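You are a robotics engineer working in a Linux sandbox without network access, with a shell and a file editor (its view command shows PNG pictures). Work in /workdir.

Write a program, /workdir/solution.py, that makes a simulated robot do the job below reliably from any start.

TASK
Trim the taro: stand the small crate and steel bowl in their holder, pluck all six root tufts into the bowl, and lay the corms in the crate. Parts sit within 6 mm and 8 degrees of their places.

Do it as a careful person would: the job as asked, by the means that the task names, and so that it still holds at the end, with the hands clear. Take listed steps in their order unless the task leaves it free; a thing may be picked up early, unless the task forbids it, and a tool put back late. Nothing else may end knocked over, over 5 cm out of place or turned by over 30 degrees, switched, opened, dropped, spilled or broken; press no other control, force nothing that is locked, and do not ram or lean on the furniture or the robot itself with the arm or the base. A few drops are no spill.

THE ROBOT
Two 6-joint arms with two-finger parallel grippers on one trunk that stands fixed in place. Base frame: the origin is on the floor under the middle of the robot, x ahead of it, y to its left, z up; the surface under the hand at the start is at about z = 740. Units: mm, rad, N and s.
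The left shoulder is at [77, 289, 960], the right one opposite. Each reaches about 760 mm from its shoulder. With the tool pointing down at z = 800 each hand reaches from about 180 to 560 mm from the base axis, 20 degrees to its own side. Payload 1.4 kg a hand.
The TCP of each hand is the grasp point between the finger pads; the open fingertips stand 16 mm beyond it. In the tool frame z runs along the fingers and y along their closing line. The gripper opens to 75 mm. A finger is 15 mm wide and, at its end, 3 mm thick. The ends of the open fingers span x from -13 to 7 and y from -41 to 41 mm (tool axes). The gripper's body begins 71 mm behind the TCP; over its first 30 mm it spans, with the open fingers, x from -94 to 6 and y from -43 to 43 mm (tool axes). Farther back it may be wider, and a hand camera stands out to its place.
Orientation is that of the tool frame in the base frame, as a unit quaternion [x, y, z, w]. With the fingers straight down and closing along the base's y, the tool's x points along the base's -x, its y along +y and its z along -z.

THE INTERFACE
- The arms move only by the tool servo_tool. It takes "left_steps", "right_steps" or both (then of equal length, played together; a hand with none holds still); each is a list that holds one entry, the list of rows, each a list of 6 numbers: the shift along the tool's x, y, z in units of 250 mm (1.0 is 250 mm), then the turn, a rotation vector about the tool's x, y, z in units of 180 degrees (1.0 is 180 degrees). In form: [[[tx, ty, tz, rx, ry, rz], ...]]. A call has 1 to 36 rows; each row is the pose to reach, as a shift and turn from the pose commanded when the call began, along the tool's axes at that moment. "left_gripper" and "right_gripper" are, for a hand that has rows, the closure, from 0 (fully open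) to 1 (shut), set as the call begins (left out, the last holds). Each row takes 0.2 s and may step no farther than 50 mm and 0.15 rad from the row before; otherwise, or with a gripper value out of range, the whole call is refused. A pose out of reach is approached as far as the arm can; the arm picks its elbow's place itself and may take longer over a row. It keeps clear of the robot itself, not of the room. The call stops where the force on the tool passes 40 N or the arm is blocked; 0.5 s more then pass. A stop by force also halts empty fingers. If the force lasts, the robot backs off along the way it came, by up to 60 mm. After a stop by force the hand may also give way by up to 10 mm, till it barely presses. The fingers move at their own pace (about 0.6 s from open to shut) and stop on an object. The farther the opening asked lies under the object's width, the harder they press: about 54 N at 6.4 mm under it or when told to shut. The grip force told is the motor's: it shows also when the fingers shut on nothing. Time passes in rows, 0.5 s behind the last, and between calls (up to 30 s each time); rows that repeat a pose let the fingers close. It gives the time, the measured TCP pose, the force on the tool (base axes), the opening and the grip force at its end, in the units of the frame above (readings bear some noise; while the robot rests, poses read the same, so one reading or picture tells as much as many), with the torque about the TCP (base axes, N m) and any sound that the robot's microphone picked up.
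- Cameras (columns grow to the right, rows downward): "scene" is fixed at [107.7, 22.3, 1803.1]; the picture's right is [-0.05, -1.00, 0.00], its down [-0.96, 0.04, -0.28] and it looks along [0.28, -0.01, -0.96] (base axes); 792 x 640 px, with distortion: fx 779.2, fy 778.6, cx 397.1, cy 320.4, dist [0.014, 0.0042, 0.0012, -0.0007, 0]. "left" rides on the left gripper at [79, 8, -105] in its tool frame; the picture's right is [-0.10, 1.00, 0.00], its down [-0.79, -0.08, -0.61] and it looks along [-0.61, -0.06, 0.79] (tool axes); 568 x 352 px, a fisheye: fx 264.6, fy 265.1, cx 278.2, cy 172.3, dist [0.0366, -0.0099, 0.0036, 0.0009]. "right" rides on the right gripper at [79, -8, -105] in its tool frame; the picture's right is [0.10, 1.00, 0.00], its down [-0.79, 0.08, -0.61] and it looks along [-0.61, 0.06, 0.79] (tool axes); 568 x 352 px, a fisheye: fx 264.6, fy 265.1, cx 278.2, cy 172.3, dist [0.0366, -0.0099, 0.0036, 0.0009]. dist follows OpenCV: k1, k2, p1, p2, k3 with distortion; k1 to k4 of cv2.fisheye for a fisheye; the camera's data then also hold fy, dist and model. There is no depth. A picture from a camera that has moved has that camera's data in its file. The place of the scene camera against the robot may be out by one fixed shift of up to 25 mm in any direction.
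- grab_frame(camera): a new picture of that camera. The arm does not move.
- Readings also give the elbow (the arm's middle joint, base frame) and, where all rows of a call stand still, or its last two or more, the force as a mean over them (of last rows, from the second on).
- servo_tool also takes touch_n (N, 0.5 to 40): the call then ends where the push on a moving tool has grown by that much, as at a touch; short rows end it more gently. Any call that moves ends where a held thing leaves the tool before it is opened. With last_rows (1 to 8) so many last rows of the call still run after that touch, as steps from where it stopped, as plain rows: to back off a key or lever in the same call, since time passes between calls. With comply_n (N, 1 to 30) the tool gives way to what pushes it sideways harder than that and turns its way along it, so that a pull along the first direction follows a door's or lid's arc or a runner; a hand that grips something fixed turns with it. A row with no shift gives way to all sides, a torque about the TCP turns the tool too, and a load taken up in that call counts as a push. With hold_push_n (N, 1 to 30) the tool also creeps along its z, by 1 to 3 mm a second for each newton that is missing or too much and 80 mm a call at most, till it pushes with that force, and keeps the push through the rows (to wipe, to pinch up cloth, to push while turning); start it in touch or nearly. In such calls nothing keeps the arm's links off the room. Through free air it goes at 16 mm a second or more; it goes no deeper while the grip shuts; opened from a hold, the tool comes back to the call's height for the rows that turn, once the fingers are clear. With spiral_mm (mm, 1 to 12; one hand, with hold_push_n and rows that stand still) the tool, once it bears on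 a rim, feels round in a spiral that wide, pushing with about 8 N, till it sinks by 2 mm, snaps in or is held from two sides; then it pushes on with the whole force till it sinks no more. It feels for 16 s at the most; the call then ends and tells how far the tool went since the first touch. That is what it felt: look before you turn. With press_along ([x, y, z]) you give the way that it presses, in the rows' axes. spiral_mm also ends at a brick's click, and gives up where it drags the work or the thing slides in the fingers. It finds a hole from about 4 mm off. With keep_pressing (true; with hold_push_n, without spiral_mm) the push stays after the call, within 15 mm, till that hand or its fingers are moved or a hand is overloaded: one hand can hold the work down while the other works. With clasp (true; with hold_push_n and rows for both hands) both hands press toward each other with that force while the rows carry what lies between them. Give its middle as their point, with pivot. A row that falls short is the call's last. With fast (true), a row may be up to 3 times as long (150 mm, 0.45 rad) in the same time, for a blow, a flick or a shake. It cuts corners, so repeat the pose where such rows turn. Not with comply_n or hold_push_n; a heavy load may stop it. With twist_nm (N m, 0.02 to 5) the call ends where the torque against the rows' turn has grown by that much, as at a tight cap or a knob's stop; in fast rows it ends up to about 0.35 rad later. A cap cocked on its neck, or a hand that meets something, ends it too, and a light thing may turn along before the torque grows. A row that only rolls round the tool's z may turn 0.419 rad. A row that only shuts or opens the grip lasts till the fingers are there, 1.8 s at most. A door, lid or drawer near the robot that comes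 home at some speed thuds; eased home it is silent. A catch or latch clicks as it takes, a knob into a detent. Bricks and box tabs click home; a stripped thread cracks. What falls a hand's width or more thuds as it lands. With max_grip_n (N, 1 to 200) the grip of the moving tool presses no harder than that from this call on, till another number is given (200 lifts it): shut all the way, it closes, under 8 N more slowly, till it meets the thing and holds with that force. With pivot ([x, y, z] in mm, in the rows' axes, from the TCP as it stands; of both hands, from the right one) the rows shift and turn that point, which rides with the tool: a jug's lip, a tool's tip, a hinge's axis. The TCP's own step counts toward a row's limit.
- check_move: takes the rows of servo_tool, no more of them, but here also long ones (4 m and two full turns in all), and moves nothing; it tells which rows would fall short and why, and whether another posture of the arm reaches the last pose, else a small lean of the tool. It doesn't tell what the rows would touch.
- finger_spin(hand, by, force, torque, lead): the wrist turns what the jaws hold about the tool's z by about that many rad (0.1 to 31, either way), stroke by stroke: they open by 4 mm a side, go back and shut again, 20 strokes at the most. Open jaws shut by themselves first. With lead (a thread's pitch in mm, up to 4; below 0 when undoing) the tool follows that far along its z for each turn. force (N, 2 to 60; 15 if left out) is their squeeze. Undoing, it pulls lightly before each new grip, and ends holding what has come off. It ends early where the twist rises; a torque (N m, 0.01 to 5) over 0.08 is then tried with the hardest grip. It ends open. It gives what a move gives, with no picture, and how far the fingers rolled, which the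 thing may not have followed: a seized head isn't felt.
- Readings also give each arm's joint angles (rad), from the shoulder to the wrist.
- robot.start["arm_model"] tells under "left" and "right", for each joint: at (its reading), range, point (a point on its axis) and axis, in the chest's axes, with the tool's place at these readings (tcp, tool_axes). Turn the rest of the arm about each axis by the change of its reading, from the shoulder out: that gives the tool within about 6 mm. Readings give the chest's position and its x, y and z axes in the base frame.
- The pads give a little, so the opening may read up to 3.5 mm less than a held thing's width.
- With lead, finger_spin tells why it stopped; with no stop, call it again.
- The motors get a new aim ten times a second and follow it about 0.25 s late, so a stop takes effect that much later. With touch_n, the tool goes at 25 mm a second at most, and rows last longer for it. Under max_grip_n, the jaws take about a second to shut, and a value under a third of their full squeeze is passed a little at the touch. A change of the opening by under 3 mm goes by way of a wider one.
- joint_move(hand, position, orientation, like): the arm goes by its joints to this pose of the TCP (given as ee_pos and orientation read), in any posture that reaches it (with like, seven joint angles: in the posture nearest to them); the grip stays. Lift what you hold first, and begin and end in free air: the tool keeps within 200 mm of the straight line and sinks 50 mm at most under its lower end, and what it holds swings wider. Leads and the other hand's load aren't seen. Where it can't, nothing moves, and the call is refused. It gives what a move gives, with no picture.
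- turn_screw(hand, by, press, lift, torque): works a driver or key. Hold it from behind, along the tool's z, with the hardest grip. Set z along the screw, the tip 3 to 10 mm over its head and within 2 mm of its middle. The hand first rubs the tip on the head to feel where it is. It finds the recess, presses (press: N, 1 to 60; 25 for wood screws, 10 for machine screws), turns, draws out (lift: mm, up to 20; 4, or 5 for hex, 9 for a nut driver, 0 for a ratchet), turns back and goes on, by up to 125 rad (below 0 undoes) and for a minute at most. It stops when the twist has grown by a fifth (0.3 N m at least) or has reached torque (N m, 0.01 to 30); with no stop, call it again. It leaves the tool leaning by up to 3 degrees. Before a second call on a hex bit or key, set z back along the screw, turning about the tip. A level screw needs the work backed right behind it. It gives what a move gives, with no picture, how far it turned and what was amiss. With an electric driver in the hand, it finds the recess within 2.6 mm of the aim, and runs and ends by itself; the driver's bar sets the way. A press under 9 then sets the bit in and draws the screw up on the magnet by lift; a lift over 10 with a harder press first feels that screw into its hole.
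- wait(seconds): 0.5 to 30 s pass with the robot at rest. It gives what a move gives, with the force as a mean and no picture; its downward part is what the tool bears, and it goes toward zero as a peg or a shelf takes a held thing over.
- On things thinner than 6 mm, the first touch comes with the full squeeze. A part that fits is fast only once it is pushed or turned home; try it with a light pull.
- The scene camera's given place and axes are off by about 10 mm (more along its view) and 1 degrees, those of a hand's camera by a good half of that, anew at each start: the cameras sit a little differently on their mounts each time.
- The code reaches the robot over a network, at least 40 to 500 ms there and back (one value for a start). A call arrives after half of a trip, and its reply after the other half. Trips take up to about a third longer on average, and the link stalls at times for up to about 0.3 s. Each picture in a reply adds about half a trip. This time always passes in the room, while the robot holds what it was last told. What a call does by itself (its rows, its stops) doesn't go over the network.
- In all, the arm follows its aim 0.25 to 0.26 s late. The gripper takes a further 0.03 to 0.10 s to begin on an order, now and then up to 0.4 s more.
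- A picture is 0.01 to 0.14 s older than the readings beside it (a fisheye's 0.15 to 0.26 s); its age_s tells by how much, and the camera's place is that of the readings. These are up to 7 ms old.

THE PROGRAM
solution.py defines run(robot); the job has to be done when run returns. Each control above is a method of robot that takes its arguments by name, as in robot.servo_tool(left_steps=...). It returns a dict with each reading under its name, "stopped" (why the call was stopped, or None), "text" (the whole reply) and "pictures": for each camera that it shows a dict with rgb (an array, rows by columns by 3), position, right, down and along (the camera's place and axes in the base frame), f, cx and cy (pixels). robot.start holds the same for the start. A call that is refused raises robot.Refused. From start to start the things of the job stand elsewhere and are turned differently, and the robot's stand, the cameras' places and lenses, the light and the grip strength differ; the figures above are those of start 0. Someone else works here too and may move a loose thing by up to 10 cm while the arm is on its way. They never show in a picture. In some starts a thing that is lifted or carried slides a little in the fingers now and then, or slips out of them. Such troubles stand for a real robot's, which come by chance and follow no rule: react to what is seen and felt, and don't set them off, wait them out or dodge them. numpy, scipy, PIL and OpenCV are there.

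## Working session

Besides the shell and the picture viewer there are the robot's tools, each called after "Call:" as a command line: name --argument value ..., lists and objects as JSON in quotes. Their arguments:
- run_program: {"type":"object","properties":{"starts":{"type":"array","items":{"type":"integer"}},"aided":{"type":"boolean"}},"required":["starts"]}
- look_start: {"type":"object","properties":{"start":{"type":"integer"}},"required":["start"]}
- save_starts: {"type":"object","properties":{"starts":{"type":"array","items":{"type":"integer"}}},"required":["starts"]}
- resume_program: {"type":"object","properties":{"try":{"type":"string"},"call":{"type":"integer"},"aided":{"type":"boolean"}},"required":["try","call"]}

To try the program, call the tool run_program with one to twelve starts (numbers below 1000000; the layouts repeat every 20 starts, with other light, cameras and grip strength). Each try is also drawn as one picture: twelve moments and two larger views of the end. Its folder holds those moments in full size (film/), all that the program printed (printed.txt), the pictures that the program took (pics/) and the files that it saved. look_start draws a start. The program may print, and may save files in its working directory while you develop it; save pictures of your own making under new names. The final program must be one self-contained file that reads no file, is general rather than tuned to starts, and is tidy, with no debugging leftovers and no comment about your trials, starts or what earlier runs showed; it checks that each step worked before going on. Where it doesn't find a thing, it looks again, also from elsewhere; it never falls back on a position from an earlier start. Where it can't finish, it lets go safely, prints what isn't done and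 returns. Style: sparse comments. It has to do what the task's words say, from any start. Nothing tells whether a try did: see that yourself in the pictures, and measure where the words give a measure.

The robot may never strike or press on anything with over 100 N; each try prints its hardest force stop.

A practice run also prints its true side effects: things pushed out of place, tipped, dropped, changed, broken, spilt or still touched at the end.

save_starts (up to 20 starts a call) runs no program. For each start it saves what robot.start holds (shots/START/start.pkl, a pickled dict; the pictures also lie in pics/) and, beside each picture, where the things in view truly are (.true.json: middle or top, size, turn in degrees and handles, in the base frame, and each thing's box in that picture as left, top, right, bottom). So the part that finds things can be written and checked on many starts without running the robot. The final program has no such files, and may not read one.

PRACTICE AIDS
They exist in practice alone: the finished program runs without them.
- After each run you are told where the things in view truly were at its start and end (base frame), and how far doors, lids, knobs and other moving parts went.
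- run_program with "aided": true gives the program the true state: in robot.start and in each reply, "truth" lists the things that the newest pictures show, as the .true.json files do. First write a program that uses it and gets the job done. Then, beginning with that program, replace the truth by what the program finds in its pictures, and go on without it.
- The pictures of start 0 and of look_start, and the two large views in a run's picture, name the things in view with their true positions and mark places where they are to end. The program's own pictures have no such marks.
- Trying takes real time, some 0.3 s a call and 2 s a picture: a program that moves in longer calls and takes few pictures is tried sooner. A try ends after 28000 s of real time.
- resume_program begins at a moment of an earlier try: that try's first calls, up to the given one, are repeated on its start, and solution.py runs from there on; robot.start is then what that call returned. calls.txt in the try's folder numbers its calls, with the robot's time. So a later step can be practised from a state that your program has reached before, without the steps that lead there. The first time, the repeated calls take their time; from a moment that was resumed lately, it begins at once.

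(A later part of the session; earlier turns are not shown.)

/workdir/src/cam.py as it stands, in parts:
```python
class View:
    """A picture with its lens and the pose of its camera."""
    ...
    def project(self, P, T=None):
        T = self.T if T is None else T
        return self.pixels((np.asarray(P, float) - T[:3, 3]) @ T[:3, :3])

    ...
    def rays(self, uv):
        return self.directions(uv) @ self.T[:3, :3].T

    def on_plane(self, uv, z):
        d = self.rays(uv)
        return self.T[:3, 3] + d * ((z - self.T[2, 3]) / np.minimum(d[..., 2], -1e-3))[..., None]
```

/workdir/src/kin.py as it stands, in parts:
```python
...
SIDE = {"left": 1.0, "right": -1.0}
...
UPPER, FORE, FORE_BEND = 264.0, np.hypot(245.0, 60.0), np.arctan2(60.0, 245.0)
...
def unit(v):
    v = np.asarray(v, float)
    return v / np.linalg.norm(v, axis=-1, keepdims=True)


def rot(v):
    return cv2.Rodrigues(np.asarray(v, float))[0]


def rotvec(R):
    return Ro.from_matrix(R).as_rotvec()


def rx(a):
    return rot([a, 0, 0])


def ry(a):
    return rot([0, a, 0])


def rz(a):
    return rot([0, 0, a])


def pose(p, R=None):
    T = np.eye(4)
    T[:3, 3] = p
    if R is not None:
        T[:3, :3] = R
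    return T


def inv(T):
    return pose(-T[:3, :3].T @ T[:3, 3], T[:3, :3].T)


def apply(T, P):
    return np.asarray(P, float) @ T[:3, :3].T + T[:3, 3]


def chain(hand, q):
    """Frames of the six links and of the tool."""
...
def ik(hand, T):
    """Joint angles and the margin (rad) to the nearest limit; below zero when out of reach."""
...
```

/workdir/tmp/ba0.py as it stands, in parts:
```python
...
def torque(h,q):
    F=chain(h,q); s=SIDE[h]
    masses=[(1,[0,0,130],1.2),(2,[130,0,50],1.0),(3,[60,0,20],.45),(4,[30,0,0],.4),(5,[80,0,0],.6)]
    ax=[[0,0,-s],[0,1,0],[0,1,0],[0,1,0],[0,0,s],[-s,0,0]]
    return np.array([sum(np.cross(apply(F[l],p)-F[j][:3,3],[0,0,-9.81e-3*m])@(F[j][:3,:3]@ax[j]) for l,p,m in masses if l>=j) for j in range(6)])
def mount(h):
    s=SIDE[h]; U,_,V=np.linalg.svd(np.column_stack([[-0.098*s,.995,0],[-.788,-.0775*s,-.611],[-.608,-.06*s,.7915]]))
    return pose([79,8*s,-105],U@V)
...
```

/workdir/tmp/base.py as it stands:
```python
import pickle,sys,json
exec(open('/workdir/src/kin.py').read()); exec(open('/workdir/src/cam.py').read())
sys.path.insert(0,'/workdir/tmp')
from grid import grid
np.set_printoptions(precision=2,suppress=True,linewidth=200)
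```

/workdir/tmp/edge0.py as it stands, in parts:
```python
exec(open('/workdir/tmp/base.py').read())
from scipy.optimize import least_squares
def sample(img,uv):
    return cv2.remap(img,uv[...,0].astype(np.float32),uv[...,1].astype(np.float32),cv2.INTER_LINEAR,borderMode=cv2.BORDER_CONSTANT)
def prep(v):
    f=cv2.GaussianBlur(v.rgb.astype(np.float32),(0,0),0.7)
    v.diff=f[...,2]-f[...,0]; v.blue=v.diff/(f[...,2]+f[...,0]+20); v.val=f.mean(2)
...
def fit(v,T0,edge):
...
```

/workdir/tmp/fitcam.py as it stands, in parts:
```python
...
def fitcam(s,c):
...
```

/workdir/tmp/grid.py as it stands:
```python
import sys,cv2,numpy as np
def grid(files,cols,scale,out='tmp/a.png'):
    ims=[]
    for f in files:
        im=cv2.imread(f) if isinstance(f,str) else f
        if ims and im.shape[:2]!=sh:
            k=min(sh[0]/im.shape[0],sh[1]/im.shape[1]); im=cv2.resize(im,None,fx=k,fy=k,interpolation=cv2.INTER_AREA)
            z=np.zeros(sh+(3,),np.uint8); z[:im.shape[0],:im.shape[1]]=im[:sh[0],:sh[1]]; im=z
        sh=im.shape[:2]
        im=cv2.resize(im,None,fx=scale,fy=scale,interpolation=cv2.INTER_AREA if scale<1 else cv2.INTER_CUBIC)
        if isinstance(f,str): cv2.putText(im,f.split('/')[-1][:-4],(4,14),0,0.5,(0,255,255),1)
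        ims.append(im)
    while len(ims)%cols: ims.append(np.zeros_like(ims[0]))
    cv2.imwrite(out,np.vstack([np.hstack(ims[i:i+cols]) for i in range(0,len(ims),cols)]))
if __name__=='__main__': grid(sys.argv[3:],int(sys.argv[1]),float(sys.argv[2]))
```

```bash
cd /workdir; ls -l --time-style=full-iso runs/004*/log.pkl runs/004*/solution.py | awk '{print $7,$9}'; grep -h '^H' runs/004*/printed.txt; python3 tmp/ba0.py runs/004_start4 620 -120 | grep -A2 -E 'offs|all'; python3 tmp/ba0.py runs/004_start13 520 -70 | grep -A2 -E 'offs|all'; python3 tmp/ba0.py runs/004_start16 570 30 | grep -A2 -E 'offs|all'
```

```text
07:46:27.628733583 runs/004_start13/log.pkl
07:43:52.342389588 runs/004_start13/solution.py
07:46:32.820733349 runs/004_start16/log.pkl
07:43:52.236932149 runs/004_start16/solution.py
07:46:10.976734330 runs/004_start4/log.pkl
07:43:53.703881545 runs/004_start4/solution.py
H [520. -70. 740.]
H [570.  30. 740.]
H [ 620. -120.  740.]
left offs 16 cost 472.0 rms [3.71 3.63 2.54 0.49 0.45 0.29] 
    dq [ 0.75 -1.02  2.82 -3.73  0.66 -2.12] mount [-2.53  3.59 -2.84] [-1.02  0.31  0.6 ] 
    sag [0. 0. 0. 0. 0. 0.] lash [0. 0. 0. 0. 0. 0.] [0. 0. 0. 0. 0. 0.]
--
left all 16 cost 295.9 rms [3.45 3.66 2.58 0.47 0.36 0.23] 
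    dq [ 0.84 -2.1   3.1  -2.95  0.75 -2.07] mount [-2.03  2.31 -0.93] [-0.93  0.31  0.55] 
    sag [ 0.    0.09 -0.09  0.08  0.58 -0.  ] lash [ 0.   -0.34  0.5  -0.78 -0.03 -0.  ] [-0.17 -0.08 -0.18 -0.04 -0.07 -0.04]
right offs 16 cost 333.5 rms [2.8  3.33 2.01 0.5  0.31 0.27] 
    dq [-0.18 -0.11  0.4  -0.71 -0.53 -2.07] mount [  1.76  -2.48 -14.11] [ 0.29 -0.16 -0.39] 
    sag [0. 0. 0. 0. 0. 0.] lash [0. 0. 0. 0. 0. 0.] [0. 0. 0. 0. 0. 0.]
--
right all 16 cost 220.1 rms [2.77 3.29 1.9  0.45 0.3  0.17] 
    dq [-0.17 -0.69 -1.3  -0.54 -0.51 -2.07] mount [  2.07  -4.74 -11.23] [ 0.24 -0.11 -0.38] 
    sag [0.   0.04 0.31 0.22 0.86 0.  ] lash [-0.   -0.11 -0.21  0.33 -0.01 -0.  ] [-0.16 -0.11 -0.1  -0.06  0.05 -0.04]
left offs 16 cost 526.0 rms [2.66 2.32 1.04 0.31 0.36 0.2 ] 
    dq [-1.13  1.16 -0.85  2.59  0.17 -1.02] mount [5.54 0.99 8.26] [-0.21 -0.02 -0.37] 
    sag [0. 0. 0. 0. 0. 0.] lash [0. 0. 0. 0. 0. 0.] [0. 0. 0. 0. 0. 0.]
--
left all 16 cost 335.9 rms [2.76 2.24 1.11 0.32 0.31 0.21] 
    dq [-1.09  1.64 -2.41  1.51  0.28 -0.96] mount [5.61 0.02 8.01] [-0.31 -0.08 -0.43] 
    sag [ 0.   -0.06  0.29  0.33  1.14  0.  ] lash [-0.    0.26 -0.39  1.23 -0.1   0.  ] [-0.19 -0.   -0.    0.05  0.   -0.09]
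right offs 16 cost 603.7 rms [1.47 2.16 1.83 0.34 0.26 0.2 ] 
    dq [-0.51  0.82 -1.34  2.47  0.58 -0.14] mount [ 1.03 -0.28 -1.82] [ 0.09 -0.38 -0.38] 
    sag [0. 0. 0. 0. 0. 0.] lash [0. 0. 0. 0. 0. 0.] [0. 0. 0. 0. 0. 0.]
--
right all 16 cost 384.2 rms [1.35 2.12 1.77 0.28 0.27 0.14] 
    dq [-0.45  1.27  0.89  2.26  0.51 -0.06] mount [ 1.23 -1.58 -1.91] [ 0.   -0.52 -0.5 ] 
    sag [-0.   -0.04 -0.56  1.33 -1.4  -0.  ] lash [0.   0.2  0.14 0.17 0.21 0.  ] [-0.12 -0.07 -0.05 -0.1  -0.04 -0.04]
left offs 14 cost 3191.8 rms [3.38 4.13 2.99 0.73 0.29 0.95] 
    dq [-0.14 -2.45  2.97 -3.21 -0.42 -0.85] mount [-2.39 -1.22  8.87] [-0.72  0.29  0.49] 
    sag [0. 0. 0. 0. 0. 0.] lash [0. 0. 0. 0. 0. 0.] [0. 0. 0. 0. 0. 0.]
--
left all 14 cost 1177.2 rms [3.27 3.76 4.27 0.33 0.28 0.3 ] 
    dq [ 0.26 -1.99  2.09 -9.07 -0.29 -0.42] mount [-2.97 -2.49  7.92] [-0.7   0.26  0.48] 
    sag [-0.    0.02 -0.06 -0.31  1.72 -0.  ] lash [ 0.   -0.32  0.34  6.83 -0.13  0.  ] [-0.23 -0.08 -0.17 -0.15 -0.23 -0.05]
right offs 16 cost 372.5 rms [2.36 2.85 2.32 0.24 0.29 0.24] 
    dq [-0.17  1.65 -2.76  3.11  0.78 -0.67] mount [-2.16 -5.04  4.01] [ 0.32 -0.26 -0.08] 
    sag [0. 0. 0. 0. 0. 0.] lash [0. 0. 0. 0. 0. 0.] [0. 0. 0. 0. 0. 0.]
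--
right all 16 cost 206.7 rms [2.14 2.8  1.97 0.32 0.26 0.15] 
    dq [-0.15  2.15 -0.78  2.72  0.86 -0.64] mount [-2.   -4.8   2.54] [ 0.21 -0.2  -0.04] 
    sag [ 0.   -0.05 -0.42  1.36 -0.23  0.  ] lash [ 0.    0.34 -0.12 -0.12  0.01  0.  ] [-0.15 -0.07 -0.03 -0.05 -0.02 -0.05]
```

```bash
cd /workdir; cat > tmp/ba1.py <<'E'
__name__='x'
exec(open('tmp/ba0.py').read())
import copy
def collect2(run,H):
    log=pickle.load(open(run+'/log.pkl','rb')); obs=[]
    for tag,cmd,rep in log:
        if 'time' in rep: last=rep; lc=cmd
        if not tag.startswith('look'): continue
        c=tag.split()[1]
        if c=='scene': continue
        v=View(rep['pictures'][c]); prep(v)
        T,P,e,n,K,r=fit(v,inv(H)@v.T,-263.)
        k=np.abs(r)<1; P,e,n,K=P[k],e[k],n[k],K[k]
        if (np.bincount(K,minlength=5)>8).sum()<4: continue
        del v.diff,v.blue,v.val,v.rgb
        obs.append(dict(h=c,q=np.delete(last[c+'_joint angles'],2),qc=ik(c,lc[c])[0],v=v.__dict__,T=T,P=P,e=e,n=n,K=K,H=H,run=run,Tm=pose(last[c+'_ee_pos'],Ro.from_quat(last[c+'_orientation']).as_matrix())))
    return obs
al=[]
for run,x,y in [('runs/004_start4',620,-120),('runs/004_start13',520,-70),('runs/004_start16',570,30)]:
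    al+=collect2(run,pose([x,y,740]))
pickle.dump(al,open('tmp/al.pkl','wb'))
E
python3 tmp/ba1.py; cat > tmp/ba2.py <<'E'
__name__='x'
exec(open('tmp/ba0.py').read())
al=pickle.load(open('tmp/al.pkl','rb'))
def mk(o):
    v=View.__new__(View); v.__dict__.update(o['v']); return v
def res(o,g,x):
    v=mk(o); v.f=v.f*(1+g[6:8]*.01); v.c=v.c+g[8:10]; v.k=v.k+np.r_[g[10]*.01,0,0,0,0]
    P=o['P'].copy(); K=o['K']
    P[K==0,0]+=g[0]; P[K==1,0]-=g[0]; P[K==4,0]+=g[1]; P[K==4,2]+=g[2]; P[(K<4)&(P[:,2]>0),2]+=g[3]; P[(K<4)&(o['P'][:,2]==0),2]+=g[4]
    return ((v.project(P,o['T']@pose(x[:3],rot(x[3:]*.005)))-o['e'])*o['n']).sum(1)+g[5]
def solve(O,free):
    g=np.zeros(11); X=[np.zeros(6) for o in O]
    for it in range(6):
        A=np.eye(11)*np.where(free,.01,1e9); b=-A@g; keep=[]; rr=[]
        for o,x in zip(O,X):
            r=res(o,g,x); Jg=np.stack([(res(o,g+d,x)-r)/.01 for d in np.eye(11)*.01],1); Jx=np.stack([(res(o,g,x+d)-r)/.01 for d in np.eye(6)*.01],1)
            w=1/(1+(r/.15)**2); Hx=np.linalg.inv(Jx.T@(Jx*w[:,None])+np.eye(6)*1e-5); C=Jx.T@(Jg*w[:,None]); bx=-Jx.T@(w*r)
            A+=Jg.T@(Jg*w[:,None])-C.T@Hx@C; b+=-Jg.T@(w*r)-C.T@Hx@bx; keep.append((Hx,C,bx)); rr.append(r)
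        dg=np.linalg.solve(A,b); g+=dg
        for x,(Hx,C,bx) in zip(X,keep): x+=Hx@(bx-C@dg)
    return g,np.median(np.abs(np.concatenate(rr))),X
for run in sorted(set(o['run'] for o in al)):
  for h in SIDE:
    O=[o for o in al if o['run']==run and o['h']==h]
    for free in ([0]*11,[1]*6+[0]*5,[1]*11):
        g,m,X=solve(O,np.array(free,bool)); print(run[-7:],h,len(O),g,round(m,3))
E
python3 tmp/ba2.py
```

```text
start13 left 16 [-0. -0. -0. -0.  0. -0.  0. -0. -0. -0. -0.] 0.041
start13 left 16 [ 0.01  0.7  -0.34 -0.22  0.56 -0.11  0.   -0.   -0.   -0.   -0.  ] 0.038
start13 left 16 [ 0.02  0.72 -0.29 -0.16  0.44 -0.13 -0.09 -0.15 -0.31 -0.7  -0.05] 0.036
start13 right 15 [-0. -0. -0. -0.  0. -0.  0. -0. -0. -0. -0.] 0.046
start13 right 15 [-0.32 -1.33  0.01  0.2  -0.21  0.18  0.   -0.   -0.   -0.   -0.  ] 0.044
start13 right 15 [-0.34 -1.32 -0.18  0.44 -0.26  0.15  0.25  0.12 -0.07 -0.03 -0.18] 0.043
start16 left 12 [-0.  0. -0. -0.  0. -0.  0. -0. -0. -0. -0.] 0.047
start16 left 12 [ 0.07  1.06 -0.2  -0.32  0.53 -0.11  0.   -0.    0.   -0.    0.  ] 0.043
start16 left 12 [ 0.07  1.03 -0.25 -0.16  0.41 -0.13  0.04 -0.05 -0.13 -0.41 -0.02] 0.043
start16 right 13 [-0.  0. -0. -0.  0. -0.  0. -0. -0. -0. -0.] 0.056
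start16 right 13 [-0.22  0.7  -1.19 -0.35  1.54  0.17  0.    0.   -0.   -0.    0.  ] 0.049
start16 right 13 [-0.27  0.27 -1.47  0.04  1.43  0.2   0.18  0.15 -0.76  0.32 -0.06] 0.047
_start4 left 16 [-0. -0. -0. -0.  0. -0. -0. -0. -0. -0. -0.] 0.062
_start4 left 16 [ 0.25  1.72 -0.09  0.7  -0.62 -0.57 -0.    0.   -0.   -0.   -0.  ] 0.056
_start4 left 16 [-0.14  2.37 -0.21  1.19 -0.98 -0.67 -0.27 -0.16 -1.7  -2.17 -0.3 ] 0.056
_start4 right 16 [-0.  0. -0. -0.  0.  0. -0.  0.  0. -0.  0.] 0.053
_start4 right 16 [-0.38 -0.84 -0.66  0.39  0.27  0.25  0.    0.    0.   -0.    0.  ] 0.05
_start4 right 16 [-0.32 -0.57 -0.39  0.06  0.33  0.25 -0.17 -0.04  0.23 -1.33 -0.01] 0.046
```

```bash
cd /workdir; cat > tmp/ba3.py <<'E'
__name__='x'
exec(open('tmp/ba2.py').read().split("for run in sorted")[0])
def chain2(hand,q,G):
    s=SIDE[hand]; E=[pose(g[:3],rot(g[3:])) for g in G]
    A=pose([60,300*s,960])@E[0]@pose([0,0,0],rz(-s*q[0]))
    B=A@pose([20,0,0])@E[1]@pose([0,0,0],ry(q[1]))
    C=B@pose([0,0,UPPER])@E[2]@pose([0,0,0],ry(q[2]-np.pi/2))
    D=C@pose([245,0,60])@E[3]@pose([0,0,0],ry(q[3]))
    F=D@pose([74,0,0])@E[4]@pose([0,0,0],rz(s*(q[4]-np.pi/2)))
    return F@E[5]@pose([0,0,0],rx(-s*q[5]))@pose([166.3,0,-44],ry(np.pi/2))
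DATA=[]
for run in sorted(set(o['run'] for o in al)):
  for h in SIDE:
    O=[o for o in al if o['run']==run and o['h']==h]
    g,m,X=solve(O,np.array([0,0,0,0,0,1,0,0,0,0,0],bool))
    for o,x in zip(O,X):
        r=res(o,g,x); J=np.stack([(res(o,g,x+d)-r)/.01 for d in np.eye(6)*.01],1)/[1,1,1,.005,.005,.005]
        o['Tc']=o['H']@o['T']@pose(x[:3],rot(x[3:]*.005)); I=J.T@J/(0.1**2*len(r)/8)
        o['C']=np.linalg.inv(I)
        o['L']=np.linalg.cholesky(np.linalg.inv(o['C']+np.diag([.3]*3+[.001]*3)**2)).T; o['tau']=torque(h,o['q'])
    DATA.append((run,h,O))
pickle.dump(DATA,open('tmp/DATA.pkl','wb'))
B={'dq':[.05]*6,'mount':[4]*3+[.012]*3,'sag':[.01]*6,'fric':[.005]*6,'gain':[.02]*6,'sin':[.02]*12,'base':[5]*3+[.01]*3,'len':([3]*3+[1e-6]*3)*5,'ang':([1e-4]*3+[.01]*3)*5,'lash':[.01]*6}
for use in [['dq','mount'],['dq','mount','fric'],['dq','mount','fric','sag'],['dq','mount','fric','gain'],['dq','mount','fric','base'],['dq','mount','fric','len'],['dq','mount','fric','ang'],['dq','mount','fric','lash']]:
    out=[]
    for run,h,O in DATA:
        sig=np.concatenate([B[k] for k in use]); idx=np.cumsum([0]+[len(B[k]) for k in use])
        def err(x,o):
            p={k:np.zeros(len(B[k])) for k in B}; p.update({k:x[a:b] for k,a,b in zip(use,idx,idx[1:])})
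            q=o['q']; q=q+p['dq']+p['sag']*o['tau']+p['fric']*np.tanh((o['qc']-q)/.002)+p['gain']*(q-[0,.4,1.5,.8,1.57,0])+p['lash']*np.tanh(o['tau']/.05)
            G=np.r_[p['base'],p['len']+p['ang']].reshape(6,6)
            D=inv(o['Tc'])@chain2(h,q,G)@mount(h)@pose(p['mount'][:3],rot(p['mount'][3:]))
            return np.r_[D[:3,3],rotvec(D[:3,:3])]
        o_=least_squares(lambda x:np.r_[np.concatenate([o['L']@err(x,o) for o in O]),x/sig],np.zeros(len(sig)),x_scale=sig,max_nfev=6)
        out.append(round(o_.cost))
    print(use,out,flush=True)
E
time python3 tmp/ba3.py
```

```text
['dq', 'mount'] [647, 537, 3510, 377, 563, 522]
['dq', 'mount', 'fric'] [536, 416, 3243, 259, 391, 427]
['dq', 'mount', 'fric', 'sag'] [469, 327, 2974, 206, 365, 376]
['dq', 'mount', 'fric', 'gain'] [477, 285, 2991, 216, 313, 362]
['dq', 'mount', 'fric', 'base'] [157, 155, 2928, 110, 139, 232]
['dq', 'mount', 'fric', 'len'] [402, 301, 2621, 102, 211, 330]
['dq', 'mount', 'fric', 'ang'] [421, 352, 2760, 187, 242, 368]
['dq', 'mount', 'fric', 'lash'] [502, 371, 1534, 245, 391, 402]
real	0m47.182s
user	0m53.080s
sys	0m0.048s
```

```bash
cd /workdir; cat > tmp/ba4.py <<'E'
__name__='x'
src=open('tmp/ba3.py').read()
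exec(src.split("DATA=[]")[0]); DATA=pickle.load(open('tmp/DATA.pkl','rb'))
B={'dq':[.05]*6,'mount':[4]*3+[.012]*3,'sag':[.01]*6,'fric':[.005]*6,'gain':[.02]*6,'sin':[.02]*12,'base':[5]*3+[.01]*3,'len':([2]*3+[1e-6]*3)*5,'ang':([1e-4]*3+[.005]*3)*5,'lash':[.01]*6}
for use in [['dq','mount','fric','base'],['dq','mount','fric','base','sag'],['dq','mount','fric','base','gain'],['dq','mount','fric','base','len'],['dq','mount','fric','base','ang'],['dq','mount','fric','base','lash']]:
    out=[]
    for run,h,O in DATA:
        sig=np.concatenate([B[k] for k in use]); idx=np.cumsum([0]+[len(B[k]) for k in use])
        def err(x,o):
            p={k:np.zeros(len(B[k])) for k in B}; p.update({k:x[a:b] for k,a,b in zip(use,idx,idx[1:])})
            q=o['q']; q=q+p['dq']+p['sag']*o['tau']+p['fric']*np.tanh((o['qc']-q)/.002)+p['gain']*(q-[0,.4,1.5,.8,1.57,0])+p['lash']*np.tanh(o['tau']/.05)
            G=np.r_[p['base'],p['len']+p['ang']].reshape(6,6)
            D=inv(o['Tc'])@chain2(h,q,G)@mount(h)@pose(p['mount'][:3],rot(p['mount'][3:]))
            return np.r_[D[:3,3],rotvec(D[:3,:3])]
        o_=least_squares(lambda x:np.r_[np.concatenate([o['L']@err(x,o) for o in O]),x/sig],np.zeros(len(sig)),x_scale=sig,max_nfev=12,loss='soft_l1',f_scale=2)
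        out.append(round(o_.cost)); x=o_.x
        if use[-1] in('sag',):
            E=np.array([err(x,o) for o in O])
            print(run[-7:],h,'rms',np.median(np.abs(E),0)*[1,1,1,57.3,57.3,57.3]*1.5,'dq',np.degrees(x[:6]),'mount',x[6:9],np.degrees(x[9:12]),'\n     fric',np.degrees(x[12:18]),'base',x[18:21],np.degrees(x[21:24]),'sag',np.degrees(x[24:]))
            print('     ',np.array([np.linalg.norm(o['L']@err(x,o)) for o in O]).round(0))
    print(use,out,flush=True)
E
time python3 tmp/ba4.py
```

```text
['dq', 'mount', 'fric', 'base'] [115, 107, 416, 80, 104, 146]
start13 left rms [1.32 0.86 0.66 0.12 0.14 0.11] dq [ 0.03 -0.2  -0.06  2.6  -0.54  0.3 ] mount [4.92 1.57 4.33] [-0.35 -0.03 -0.39] 
     fric [-0.15 -0.06 -0.01 -0.   -0.03 -0.07] base [13.61  2.13 -6.98] [ 0.35 -1.07 -0.  ] sag [-0.    0.05  0.1   0.61  0.64  0.  ]
      [5. 4. 6. 2. 3. 4. 2. 2. 2. 6. 3. 2. 3. 3. 2. 6.]
start13 right rms [0.73 1.08 0.66 0.15 0.1  0.09] dq [-0.09  0.75  0.66  1.6   0.08  0.34] mount [ 0.6   1.28 -7.79] [-0.08 -0.27 -0.22] 
     fric [-0.18 -0.01  0.03  0.03 -0.06  0.  ] base [ 8.58  0.52 -2.86] [-0.28 -1.25 -0.  ] sag [ 0.    0.02 -0.08  0.68  0.98  0.  ]
      [7. 4. 4. 2. 7. 4. 2. 2. 4. 2. 3. 3. 3. 5. 2.]
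start16 left rms [0.46 1.26 0.7  0.09 0.1  0.12] dq [-0.13 -0.41 -0.9  -2.81 -0.79 -0.79] mount [ 0.25 -0.73  5.74] [-0.72  0.19  0.19] 
     fric [-0.15 -0.15 -0.1   0.02 -0.11 -0.05] base [-8.67 -0.94 -2.76] [ 0.14 -1.21  0.01] sag [-0.    0.08  0.31  0.31  1.2   0.  ]
      [ 1.  3.  4.  2.  3.  7.  3.  2. 90. 10.  2.  4.]
start16 right rms [0.68 1.55 0.59 0.15 0.17 0.1 ] dq [ 0.09  0.36  0.02  1.75  0.48 -0.29] mount [-2.75 -2.1  -0.86] [ 0.13 -0.28 -0.02] 
     fric [-0.13 -0.04 -0.01 -0.03 -0.01 -0.07] base [ 7.03  2.11 -1.93] [-0.51 -0.18  0.  ] sag [-0.    0.02 -0.08  0.63 -0.08  0.  ]
      [2. 4. 2. 3. 6. 4. 2. 4. 2. 4. 2. 6. 3.]
_start4 left rms [0.85 0.97 1.03 0.17 0.14 0.11] dq [ 0.23 -0.76  0.02 -2.09  0.04 -2.5 ] mount [-0.01  4.05 -1.63] [-0.93  0.14  0.28] 
     fric [-0.17 -0.03 -0.03 -0.02 -0.08 -0.04] base [ -4.24  -1.92 -10.34] [-0.28 -1.63 -0.01] sag [-0.    0.09  0.21 -0.06  0.59  0.  ]
      [2. 2. 7. 6. 3. 6. 3. 4. 5. 2. 4. 2. 3. 2. 3. 2.]
_start4 right rms [0.93 1.51 0.41 0.23 0.15 0.13] dq [-0.63 -0.06 -0.76  0.07 -0.58 -2.46] mount [  0.77  -3.22 -14.68] [ 0.17  0.03 -0.19] 
     fric [-0.18 -0.03  0.05 -0.03 -0.02 -0.04] base [-1.58  5.86 -5.91] [-0.28 -0.65 -0.02] sag [-0.    0.05  0.03  0.59  0.81  0.  ]
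      [ 4.  6.  9.  4. 10.  5.  2.  3.  2.  1.  4.  3.  2.  5.  3.  4.]
['dq', 'mount', 'fric', 'base', 'sag'] [95, 87, 393, 68, 93, 130]
['dq', 'mount', 'fric', 'base', 'gain'] [96, 81, 405, 70, 85, 114]
['dq', 'mount', 'fric', 'base', 'len'] [111, 98, 408, 70, 103, 132]
['dq', 'mount', 'fric', 'base', 'ang'] [107, 102, 404, 74, 99, 137]
['dq', 'mount', 'fric', 'base', 'lash'] [103, 93, 332, 69, 100, 139]
real	1m25.260s
user	1m37.461s
sys	0m0.068s
```

```bash
cd /workdir
cat > tmp/t.py <<'E'
exec(open('tmp/base.py').read())
ims=[]
for run in ['runs/004_start4','runs/004_start13']:
    log=pickle.load(open(run+'/log.pkl','rb')); k=0
    for tag,cmd,rep in log:
        if 'time' in rep: last=rep
        if tag.startswith('look right'):
            k+=1
            if k not in (1,2,4): continue
            v=View(rep['pictures']['right']); g=last['right_finger_gap']
            im=(255*(v.rgb[:,:,::-1]/255.)**.6).astype(np.uint8)
            im=cv2.resize(im[110:352,50:490],None,fx=1.5,fy=1.5,interpolation=cv2.INTER_CUBIC)
            T=pose(last['right_ee_pos'],Ro.from_quat(last['right_orientation']).as_matrix())
            for s in(-1,1):
                for p in ([7,s*g/2,16],[-8,s*g/2,16],[0,s*g/2,0],[6,s*g/2,-58]):
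                    u=(v.project(apply(T,p))-[50,110]+.5)*1.5
                    cv2.circle(im,(int(u[0]),int(u[1])),2,(0,0,255),-1)
            cv2.putText(im,str(g),(5,20),0,.6,(0,255,255)); ims.append(im)
grid(ims,3,1)
E
python3 tmp/t.py
```

```text
(no output)
```

View /workdir/tmp/a.png

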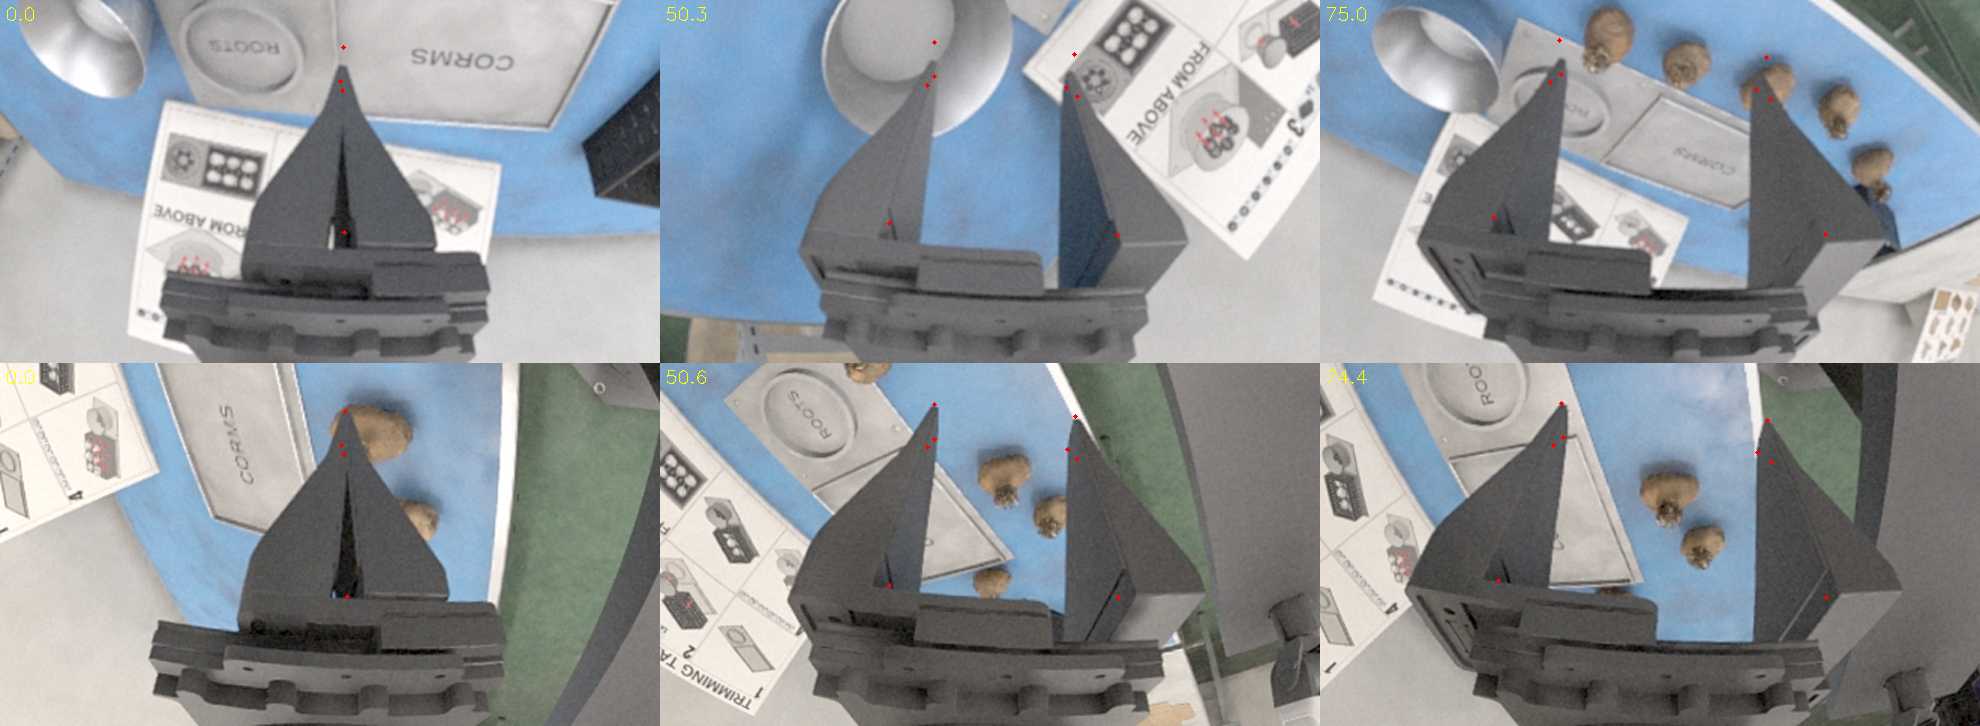

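```bash
cd /workdir; cat > tmp/fing.py <<'E'
__name__='x'
exec(open('tmp/ba0.py').read())
cams=[]
for s in range(20):
    d=pickle.load(open(f'shots/{s}/start.pkl','rb'))
    for h in SIDE:
        ims=[(View(d['pictures'][h]),75.)]
        run={4:'runs/004_start4',13:'runs/004_start13',16:'runs/004_start16',1:'runs/003_start1'}.get(s)
        if run:
            for tag,cmd,rep in pickle.load(open(run+'/log.pkl','rb')):
                if 'time' in rep: last=rep
                if tag.startswith('look '+h) and len(ims)<10: ims.append((View(rep['pictures'][h]),last[h+'_finger_gap']))
        cams.append(dict(s=s,h=h,ims=ims,x=np.zeros(7)))
ZO=np.array([15,8,0,-10,-20,-32,-44.]); ZI=np.array([14,5,-10,-25,-45.])
g0=np.r_[np.full(7,6.),[2,3.5,5.5,8.5,12.5,17,22], [-3,-8,-15,-24,-36],[0,0,0,.5,1.5],7.0]
zo=np.arange(13,-42,-3.); zi=np.arange(11,-42,-3.)
def outline(g,gap):
    P=[];N=[]
    for s in(-1,1):
        f=lambda z,Z,a:np.interp(-z,-Z,a)
        o=lambda z:np.c_[f(z,ZO,g[:7]),s*(gap/2+f(z,ZO,g[7:14])),z]
        i=lambda z:np.c_[f(z,ZI,g[14:19]),s*(gap/2+f(z,ZI,g[19:24])),z]
        P+=[o(zo),i(zi),np.tile([g[24],s*(gap/2+.8),16],(3,1))]
        N+=[np.c_[o(zo-1)-o(zo),np.tile([0,s,0],(len(zo),1))],np.c_[i(zi-1)-i(zi),np.tile([0,-s,0],(len(zi),1))],np.tile([0,1,0,1,0,0],(3,1))]
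    return np.vstack(P),np.vstack(N)
def cam(c,x): return mount(c['h'])@pose(x[:3],rot(x[3:6]*.01))
def findf(v,T,P,N,R):
    u=v.project(P,T); t=unit(v.project(P+N[:,:3],T)-u); n=np.c_[-t[:,1],t[:,0]]
    n*=np.sign(((v.project(P+N[:,3:],T)-u)*n).sum(1))[:,None]
    s=np.arange(-R-4,R+4.1,1.); uv=u[:,None]+s[None,:,None]*n[:,None]
    if not hasattr(v,'B'): v.B=cv2.GaussianBlur(v.rgb[...,2].astype(np.float32),(0,0),.7)
    d=sample(v.B,uv); m=len(s)-8; sl=lambda o:d[:,4+o:4+o+m]
    ok=(sl(-2)<110)&(sl(3)>120)&(sl(3)-sl(-2)>55)
    sc=np.where(ok,(sl(1)-sl(-1))*(1-.3*np.abs(s[4:-4])/R),0); j=sc.argmax(1); i=np.arange(len(P))
    w=np.maximum(np.stack([d[i,j+5+o]-d[i,j+3+o] for o in(-2,-1,0,1,2)],1),0)+1e-6
    off=s[j+4]+(w*np.arange(-2,3)).sum(1)/w.sum(1)
    return u+off[:,None]*n,n,sc[i,j]>15
g=g0.copy(); sx=np.array([3,3,7,.9,.9,.9,.3]); sg=np.r_[[3]*7,[3]*7,[6]*5,[1]*5,2]
for R,fs in [(22,5),(14,3),(8,1.5),(5,.7),(4,.4),(3,.3),(3,.3)]:
    for c in cams:
        c['obs']=[]
        for v,gap in c['ims']:
            P,N=outline(g,gap); e,n,k=findf(v,cam(c,c['x']),P,N,R)
            if gap<20: k&=(N[:,4]*P[:,1]>0)|(N[:,3]==1)
            c['obs'].append((v,gap,e[k],n[k],k))
    def res(c,g,x):
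        T=cam(c,x); return np.concatenate([((v.project(outline(g,gap)[0][k],T)-e)*n).sum(1)+x[6] for v,gap,e,n,k in c['obs']])
    for it in range(3):
        A=np.diag(1/sg**2); b=-A@(g-g0); keep=[]; rr=[]
        for c in cams:
            x=c['x']; r=res(c,g,x); Jg=np.stack([(res(c,g+d,x)-r)/.01 for d in np.eye(len(g))*.01],1); Jx=np.stack([(res(c,g,x+d)-r)/.01 for d in np.eye(7)*.01],1)
            w=1/(1+(r/fs)**2)/fs**2/3; Hx=np.linalg.inv(Jx.T@(Jx*w[:,None])+np.diag(1/sx**2)); C=Jx.T@(Jg*w[:,None]); bx=-Jx.T@(w*r)-x/sx**2
            A+=Jg.T@(Jg*w[:,None])-C.T@Hx@C; b+=-Jg.T@(w*r)-C.T@Hx@bx; keep.append((Hx,C,bx)); rr.append(r)
        dg=np.linalg.solve(A,b); g+=dg
        for c,(Hx,C,bx) in zip(cams,keep): c['x']+=Hx@(bx-C@dg)
    print(R,np.median(np.abs(np.concatenate(rr))))
print(g[:7],g[7:14],g[14:19],g[19:24],g[24])
X=np.array([c['x'] for c in cams]); print(X.mean(0),X.std(0))
for c,r in zip(cams,rr):
    if len(c['ims'])>1 or np.median(np.abs(r))>.2: print(c['s'],c['h'],c['x'][:3],c['x'][3:6]*.573,c['x'][6].round(2),len(r),np.median(np.abs(r)).round(2))
E
time python3 tmp/fing.py
```

```text
22 0.5441481033871398
14 0.28397206793509394
8 0.17359994283704722
5 0.13065892164478227
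4 0.1057818457788425
3 0.09543566807119558
3 0.09085786360698944
[7.41 7.42 8.52 7.95 8.85 8.91 8.85] [ 2.68  3.91  4.41  6.52  9.38 14.31 19.31] [ -7.52 -15.34 -28.67 -42.22 -57.79] [ 0.08 -0.05  0.73  1.65  2.25] 7.5366171597635825
[ 0.64 -0.26  2.08  0.05 -0.01  0.2  -0.03] [3.07 2.71 5.71 0.53 0.7  0.5  0.06]
1 left [-1.3  -2.42  2.33] [ 0.1  -0.41  0.33] -0.02 501 0.06
1 right [ 4.91 -2.23  8.02] [0.28 0.15 0.28] -0.06 596 0.06
4 left [-2.99 -0.36  2.58] [-0.64  0.79  0.04] -0.08 392 0.15
4 right [  2.13  -4.96 -11.24] [ 0.43 -0.41  0.24] -0.1 515 0.14
13 left [ 5.13 -0.77  6.81] [-0.02 -0.05  0.52] -0.03 491 0.14
13 right [ 0.83  0.53 -5.29] [ 0.37 -0.5  -0.07] -0.09 524 0.19
16 left [-1.43 -2.48  9.11] [-0.17  0.52  0.36] -0.06 350 0.16
16 right [-1.37 -3.15  2.6 ] [ 0.76 -0.73  0.35] -0.04 442 0.15
real	0m26.409s
user	0m26.029s
sys	0m0.443s
```

```bash
cd /workdir; python3 - <<'E'
s=open('tmp/fing.py').read()
s=s.replace("g=g0.copy();","""BA={(13,'left'):[4.92,1.57,4.33,-.35,-.03,-.39],(13,'right'):[.6,1.28,-7.79,-.08,-.27,-.22],(16,'left'):[.25,-.73,5.74,-.72,.19,.19],(16,'right'):[-2.75,-2.1,-.86,.13,-.28,-.02],(4,'left'):[0,4.05,-1.63,-.93,.14,.28],(4,'right'):[.77,-3.22,-14.68,.17,.03,-.19]}
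for c in cams:
    b=BA.get((c['s'],c['h'])); c['x0']=np.r_[b[:3],np.array(b[3:])/.573,0] if b else np.zeros(7); c['sx']=np.array([1,1,1,.25,.25,.8,.3]) if b else np.array([3,3,6,.8,.8,.8,.3]); c['x']=c['x0'].copy()
g=g0.copy();""")
s=s.replace("x=c['x']; r=","sx=c['sx']; x=c['x']; r=").replace("-x/sx**2","-(x-c['x0'])/sx**2")
s=s.replace("[0,0,0,.5,1.5],7.0]","[0,0,0,.5,1.5],7.0]").replace("sg=np.r_[[3]*7,[3]*7,[6]*5,[1]*5,2]","sg=np.r_[[6]*7,[6]*7,[20]*5,[3]*5,5]")
s=s.replace("for c in cams:\n        c['obs']=[]","for c in cams:\n        c['obs']=[]").replace("w=1/(1+(r/fs)**2)/fs**2/3;","w=1/(1+(r/fs)**2)/fs**2/6;")
open('tmp/fing2.py','w').write(s)
E
python3 tmp/fing2.py | tail -12
```

```text
3 0.12989130588502745
[8.22 9.01 8.23 8.13 9.38 9.1  9.26] [ 0.27  2.21  4.27  5.99  7.56 12.98 17.74] [ -3.16 -10.74 -23.71 -37.47 -54.51] [ 0.07 -0.21  0.28  1.29  2.29] 4.9854446017815786
[ 0.44  1.43 -1.37 -0.2   0.01  0.15 -0.01] [2.95 2.61 5.7  0.41 0.41 0.43 0.09]
1 left [-1.46 -0.65 -1.42] [-0.17 -0.37  0.28] -0.09 499 0.09
1 right [ 4.8  -0.38  4.53] [0.12 0.21 0.26] -0.07 579 0.09
4 left [-1.65  1.82 -1.57] [-0.84  0.25  0.19] -0.23 390 0.27
4 right [  1.34  -3.2  -14.95] [ 0.19 -0.11  0.17] -0.17 512 0.18
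6 right [ 2.39  2.17 -5.25] [0.   0.23 0.19] -0.01 22 1.31
13 left [4.94 0.86 3.02] [-0.4  -0.    0.46] -0.14 485 0.19
13 right [ 0.44  1.96 -9.02] [-0.08 -0.35 -0.08] -0.18 524 0.24
16 left [-0.76 -0.99  5.23] [-0.68  0.24  0.44] -0.23 353 0.2
16 right [-2.01 -1.93 -1.04] [ 0.22 -0.47  0.29] -0.14 428 0.19
```

```bash
cd /workdir
cat > tmp/t.py <<'E'
__name__='x'
exec(open('tmp/fitcam.py').read())
ims=[]
for s in [2,5,10,17]:
    v,x,e,c2=fitcam(s,'scene')
    im=(255*(v.rgb[:,:,::-1]/255.)**0.6).astype(np.uint8).copy()
    def L(a,b,col):
        u=v.project(np.linspace(a,b,30)); cv2.polylines(im,[u.astype(np.int32)],False,col,1,cv2.LINE_AA)
    X,Y,Z=130,380,893
    L([X,-Y,Z],[X,Y,Z],(0,255,0)); L([X,-Y,Z],[-100,-Y,Z],(0,255,0)); L([X,Y,Z],[-100,Y,Z],(0,255,0)); L([X,Y,Z],[X,Y,Z-40],(0,0,255)); L([X,-Y,Z],[X,-Y,Z-40],(0,0,255))
    d=pickle.load(open(f'shots/{s}/start.pkl','rb'))
    for h in SIDE:
        F=chain(h,np.delete(d[h+'_joint angles'],2))
        for f,p,r in [(1,[0,0,0],50),(2,[0,0,0],50),(2,[30,0,60],42),(2,[130,0,60],35),(3,[0,0,0],42),(3,[74,0,55],42),(3,[40,0,45],42),(4,[0,0,0],38),(1,[0,0,130],42)]:
            P=apply(F[f],p); u=v.project(P); cv2.circle(im,(int(u[0]),int(u[1])),int(r*v.f[0]/np.linalg.norm(P-v.T[:3,3])),(255,0,255),1)
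    ims.append(im)
grid(ims,2,1)
E
python3 tmp/t.py
```

```text
(no output)
```

View /workdir/tmp/a.png

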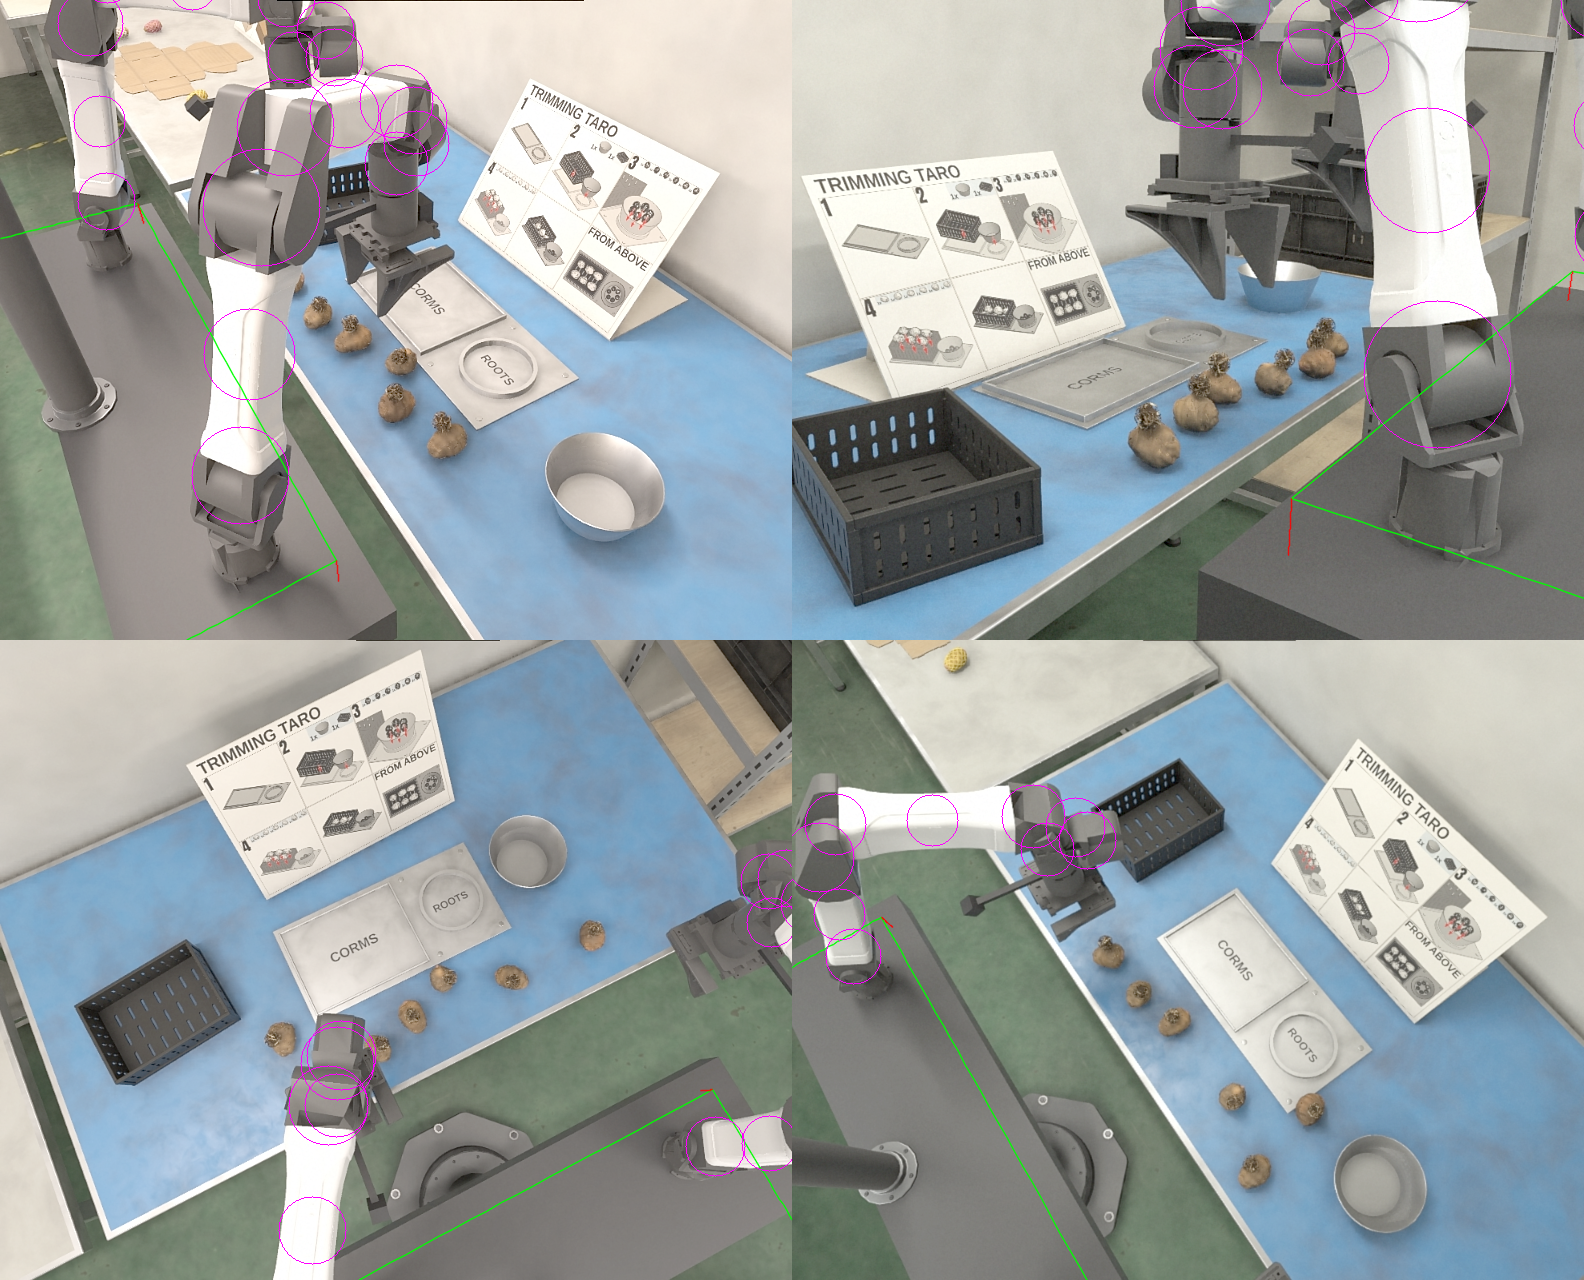

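```bash
cd /workdir; cat > tmp/t.py <<'E'
__name__='x'
exec(open('tmp/fitcam.py').read())
def tri(L):
    A=np.zeros((3,3));b=np.zeros(3)
    for s,u in L:
        v=fitcam(s,'scene')[0]; d=v.rays(np.array(u,float)); M=np.eye(3)-np.outer(d,d); A+=M; b+=M@v.T[:3,3]
    return np.linalg.solve(A,b)
print(tri([(2,(397,610)),(10,(716,1058-640))]), tri([(5,(1198-792,570)),(17,(897-792,897-640))]))
v=fitcam(17,'scene')[0]; print(v.on_plane(np.array([[1228-792,682-640.],[1040-792,780-640]]),740), v.on_plane(np.array([[1361-792,739-640.],[1547-792,917-640]]),1005),v.on_plane(np.array([[1272-792,863-640.],[1414-792,1022-640]]),742))
v=fitcam(10,'scene')[0]; print(v.on_plane(np.array([[107,1232-640.],[598,640-640]]),740), v.on_plane(np.array([[186,762-640.],[420,650-640]]),1005),v.on_plane(np.array([[267,898-640.],[454,801-640]]),742))
v=fitcam(8,'scene')[0]; print(v.on_plane(np.array([[645,635.],[788,307],[183,16]]),740))
E
python3 tmp/t.py
```

```text
[ 164.02 -432.79  850.55] [163.4  430.17 855.31]
[[1031.62  590.7   740.  ]
 [ 526.59  603.4   740.  ]] [[ 959.9   133.03 1005.  ]
 [ 959.01 -280.4  1005.  ]] [[ 809.59  138.54  742.  ]
 [ 812.15 -278.8   742.  ]]
[[ 358.08  600.21  740.  ]
 [ 996.59 -746.44  740.  ]] [[ 936.02  123.95 1005.  ]
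 [ 951.62 -292.06 1005.  ]] [[ 784.32  116.88  742.  ]
 [ 803.04 -299.84  742.  ]]
[[ 353.38 -738.46  740.  ]
 [1038.66 -727.71  740.  ]
 [ 992.75  670.91  740.  ]]
```

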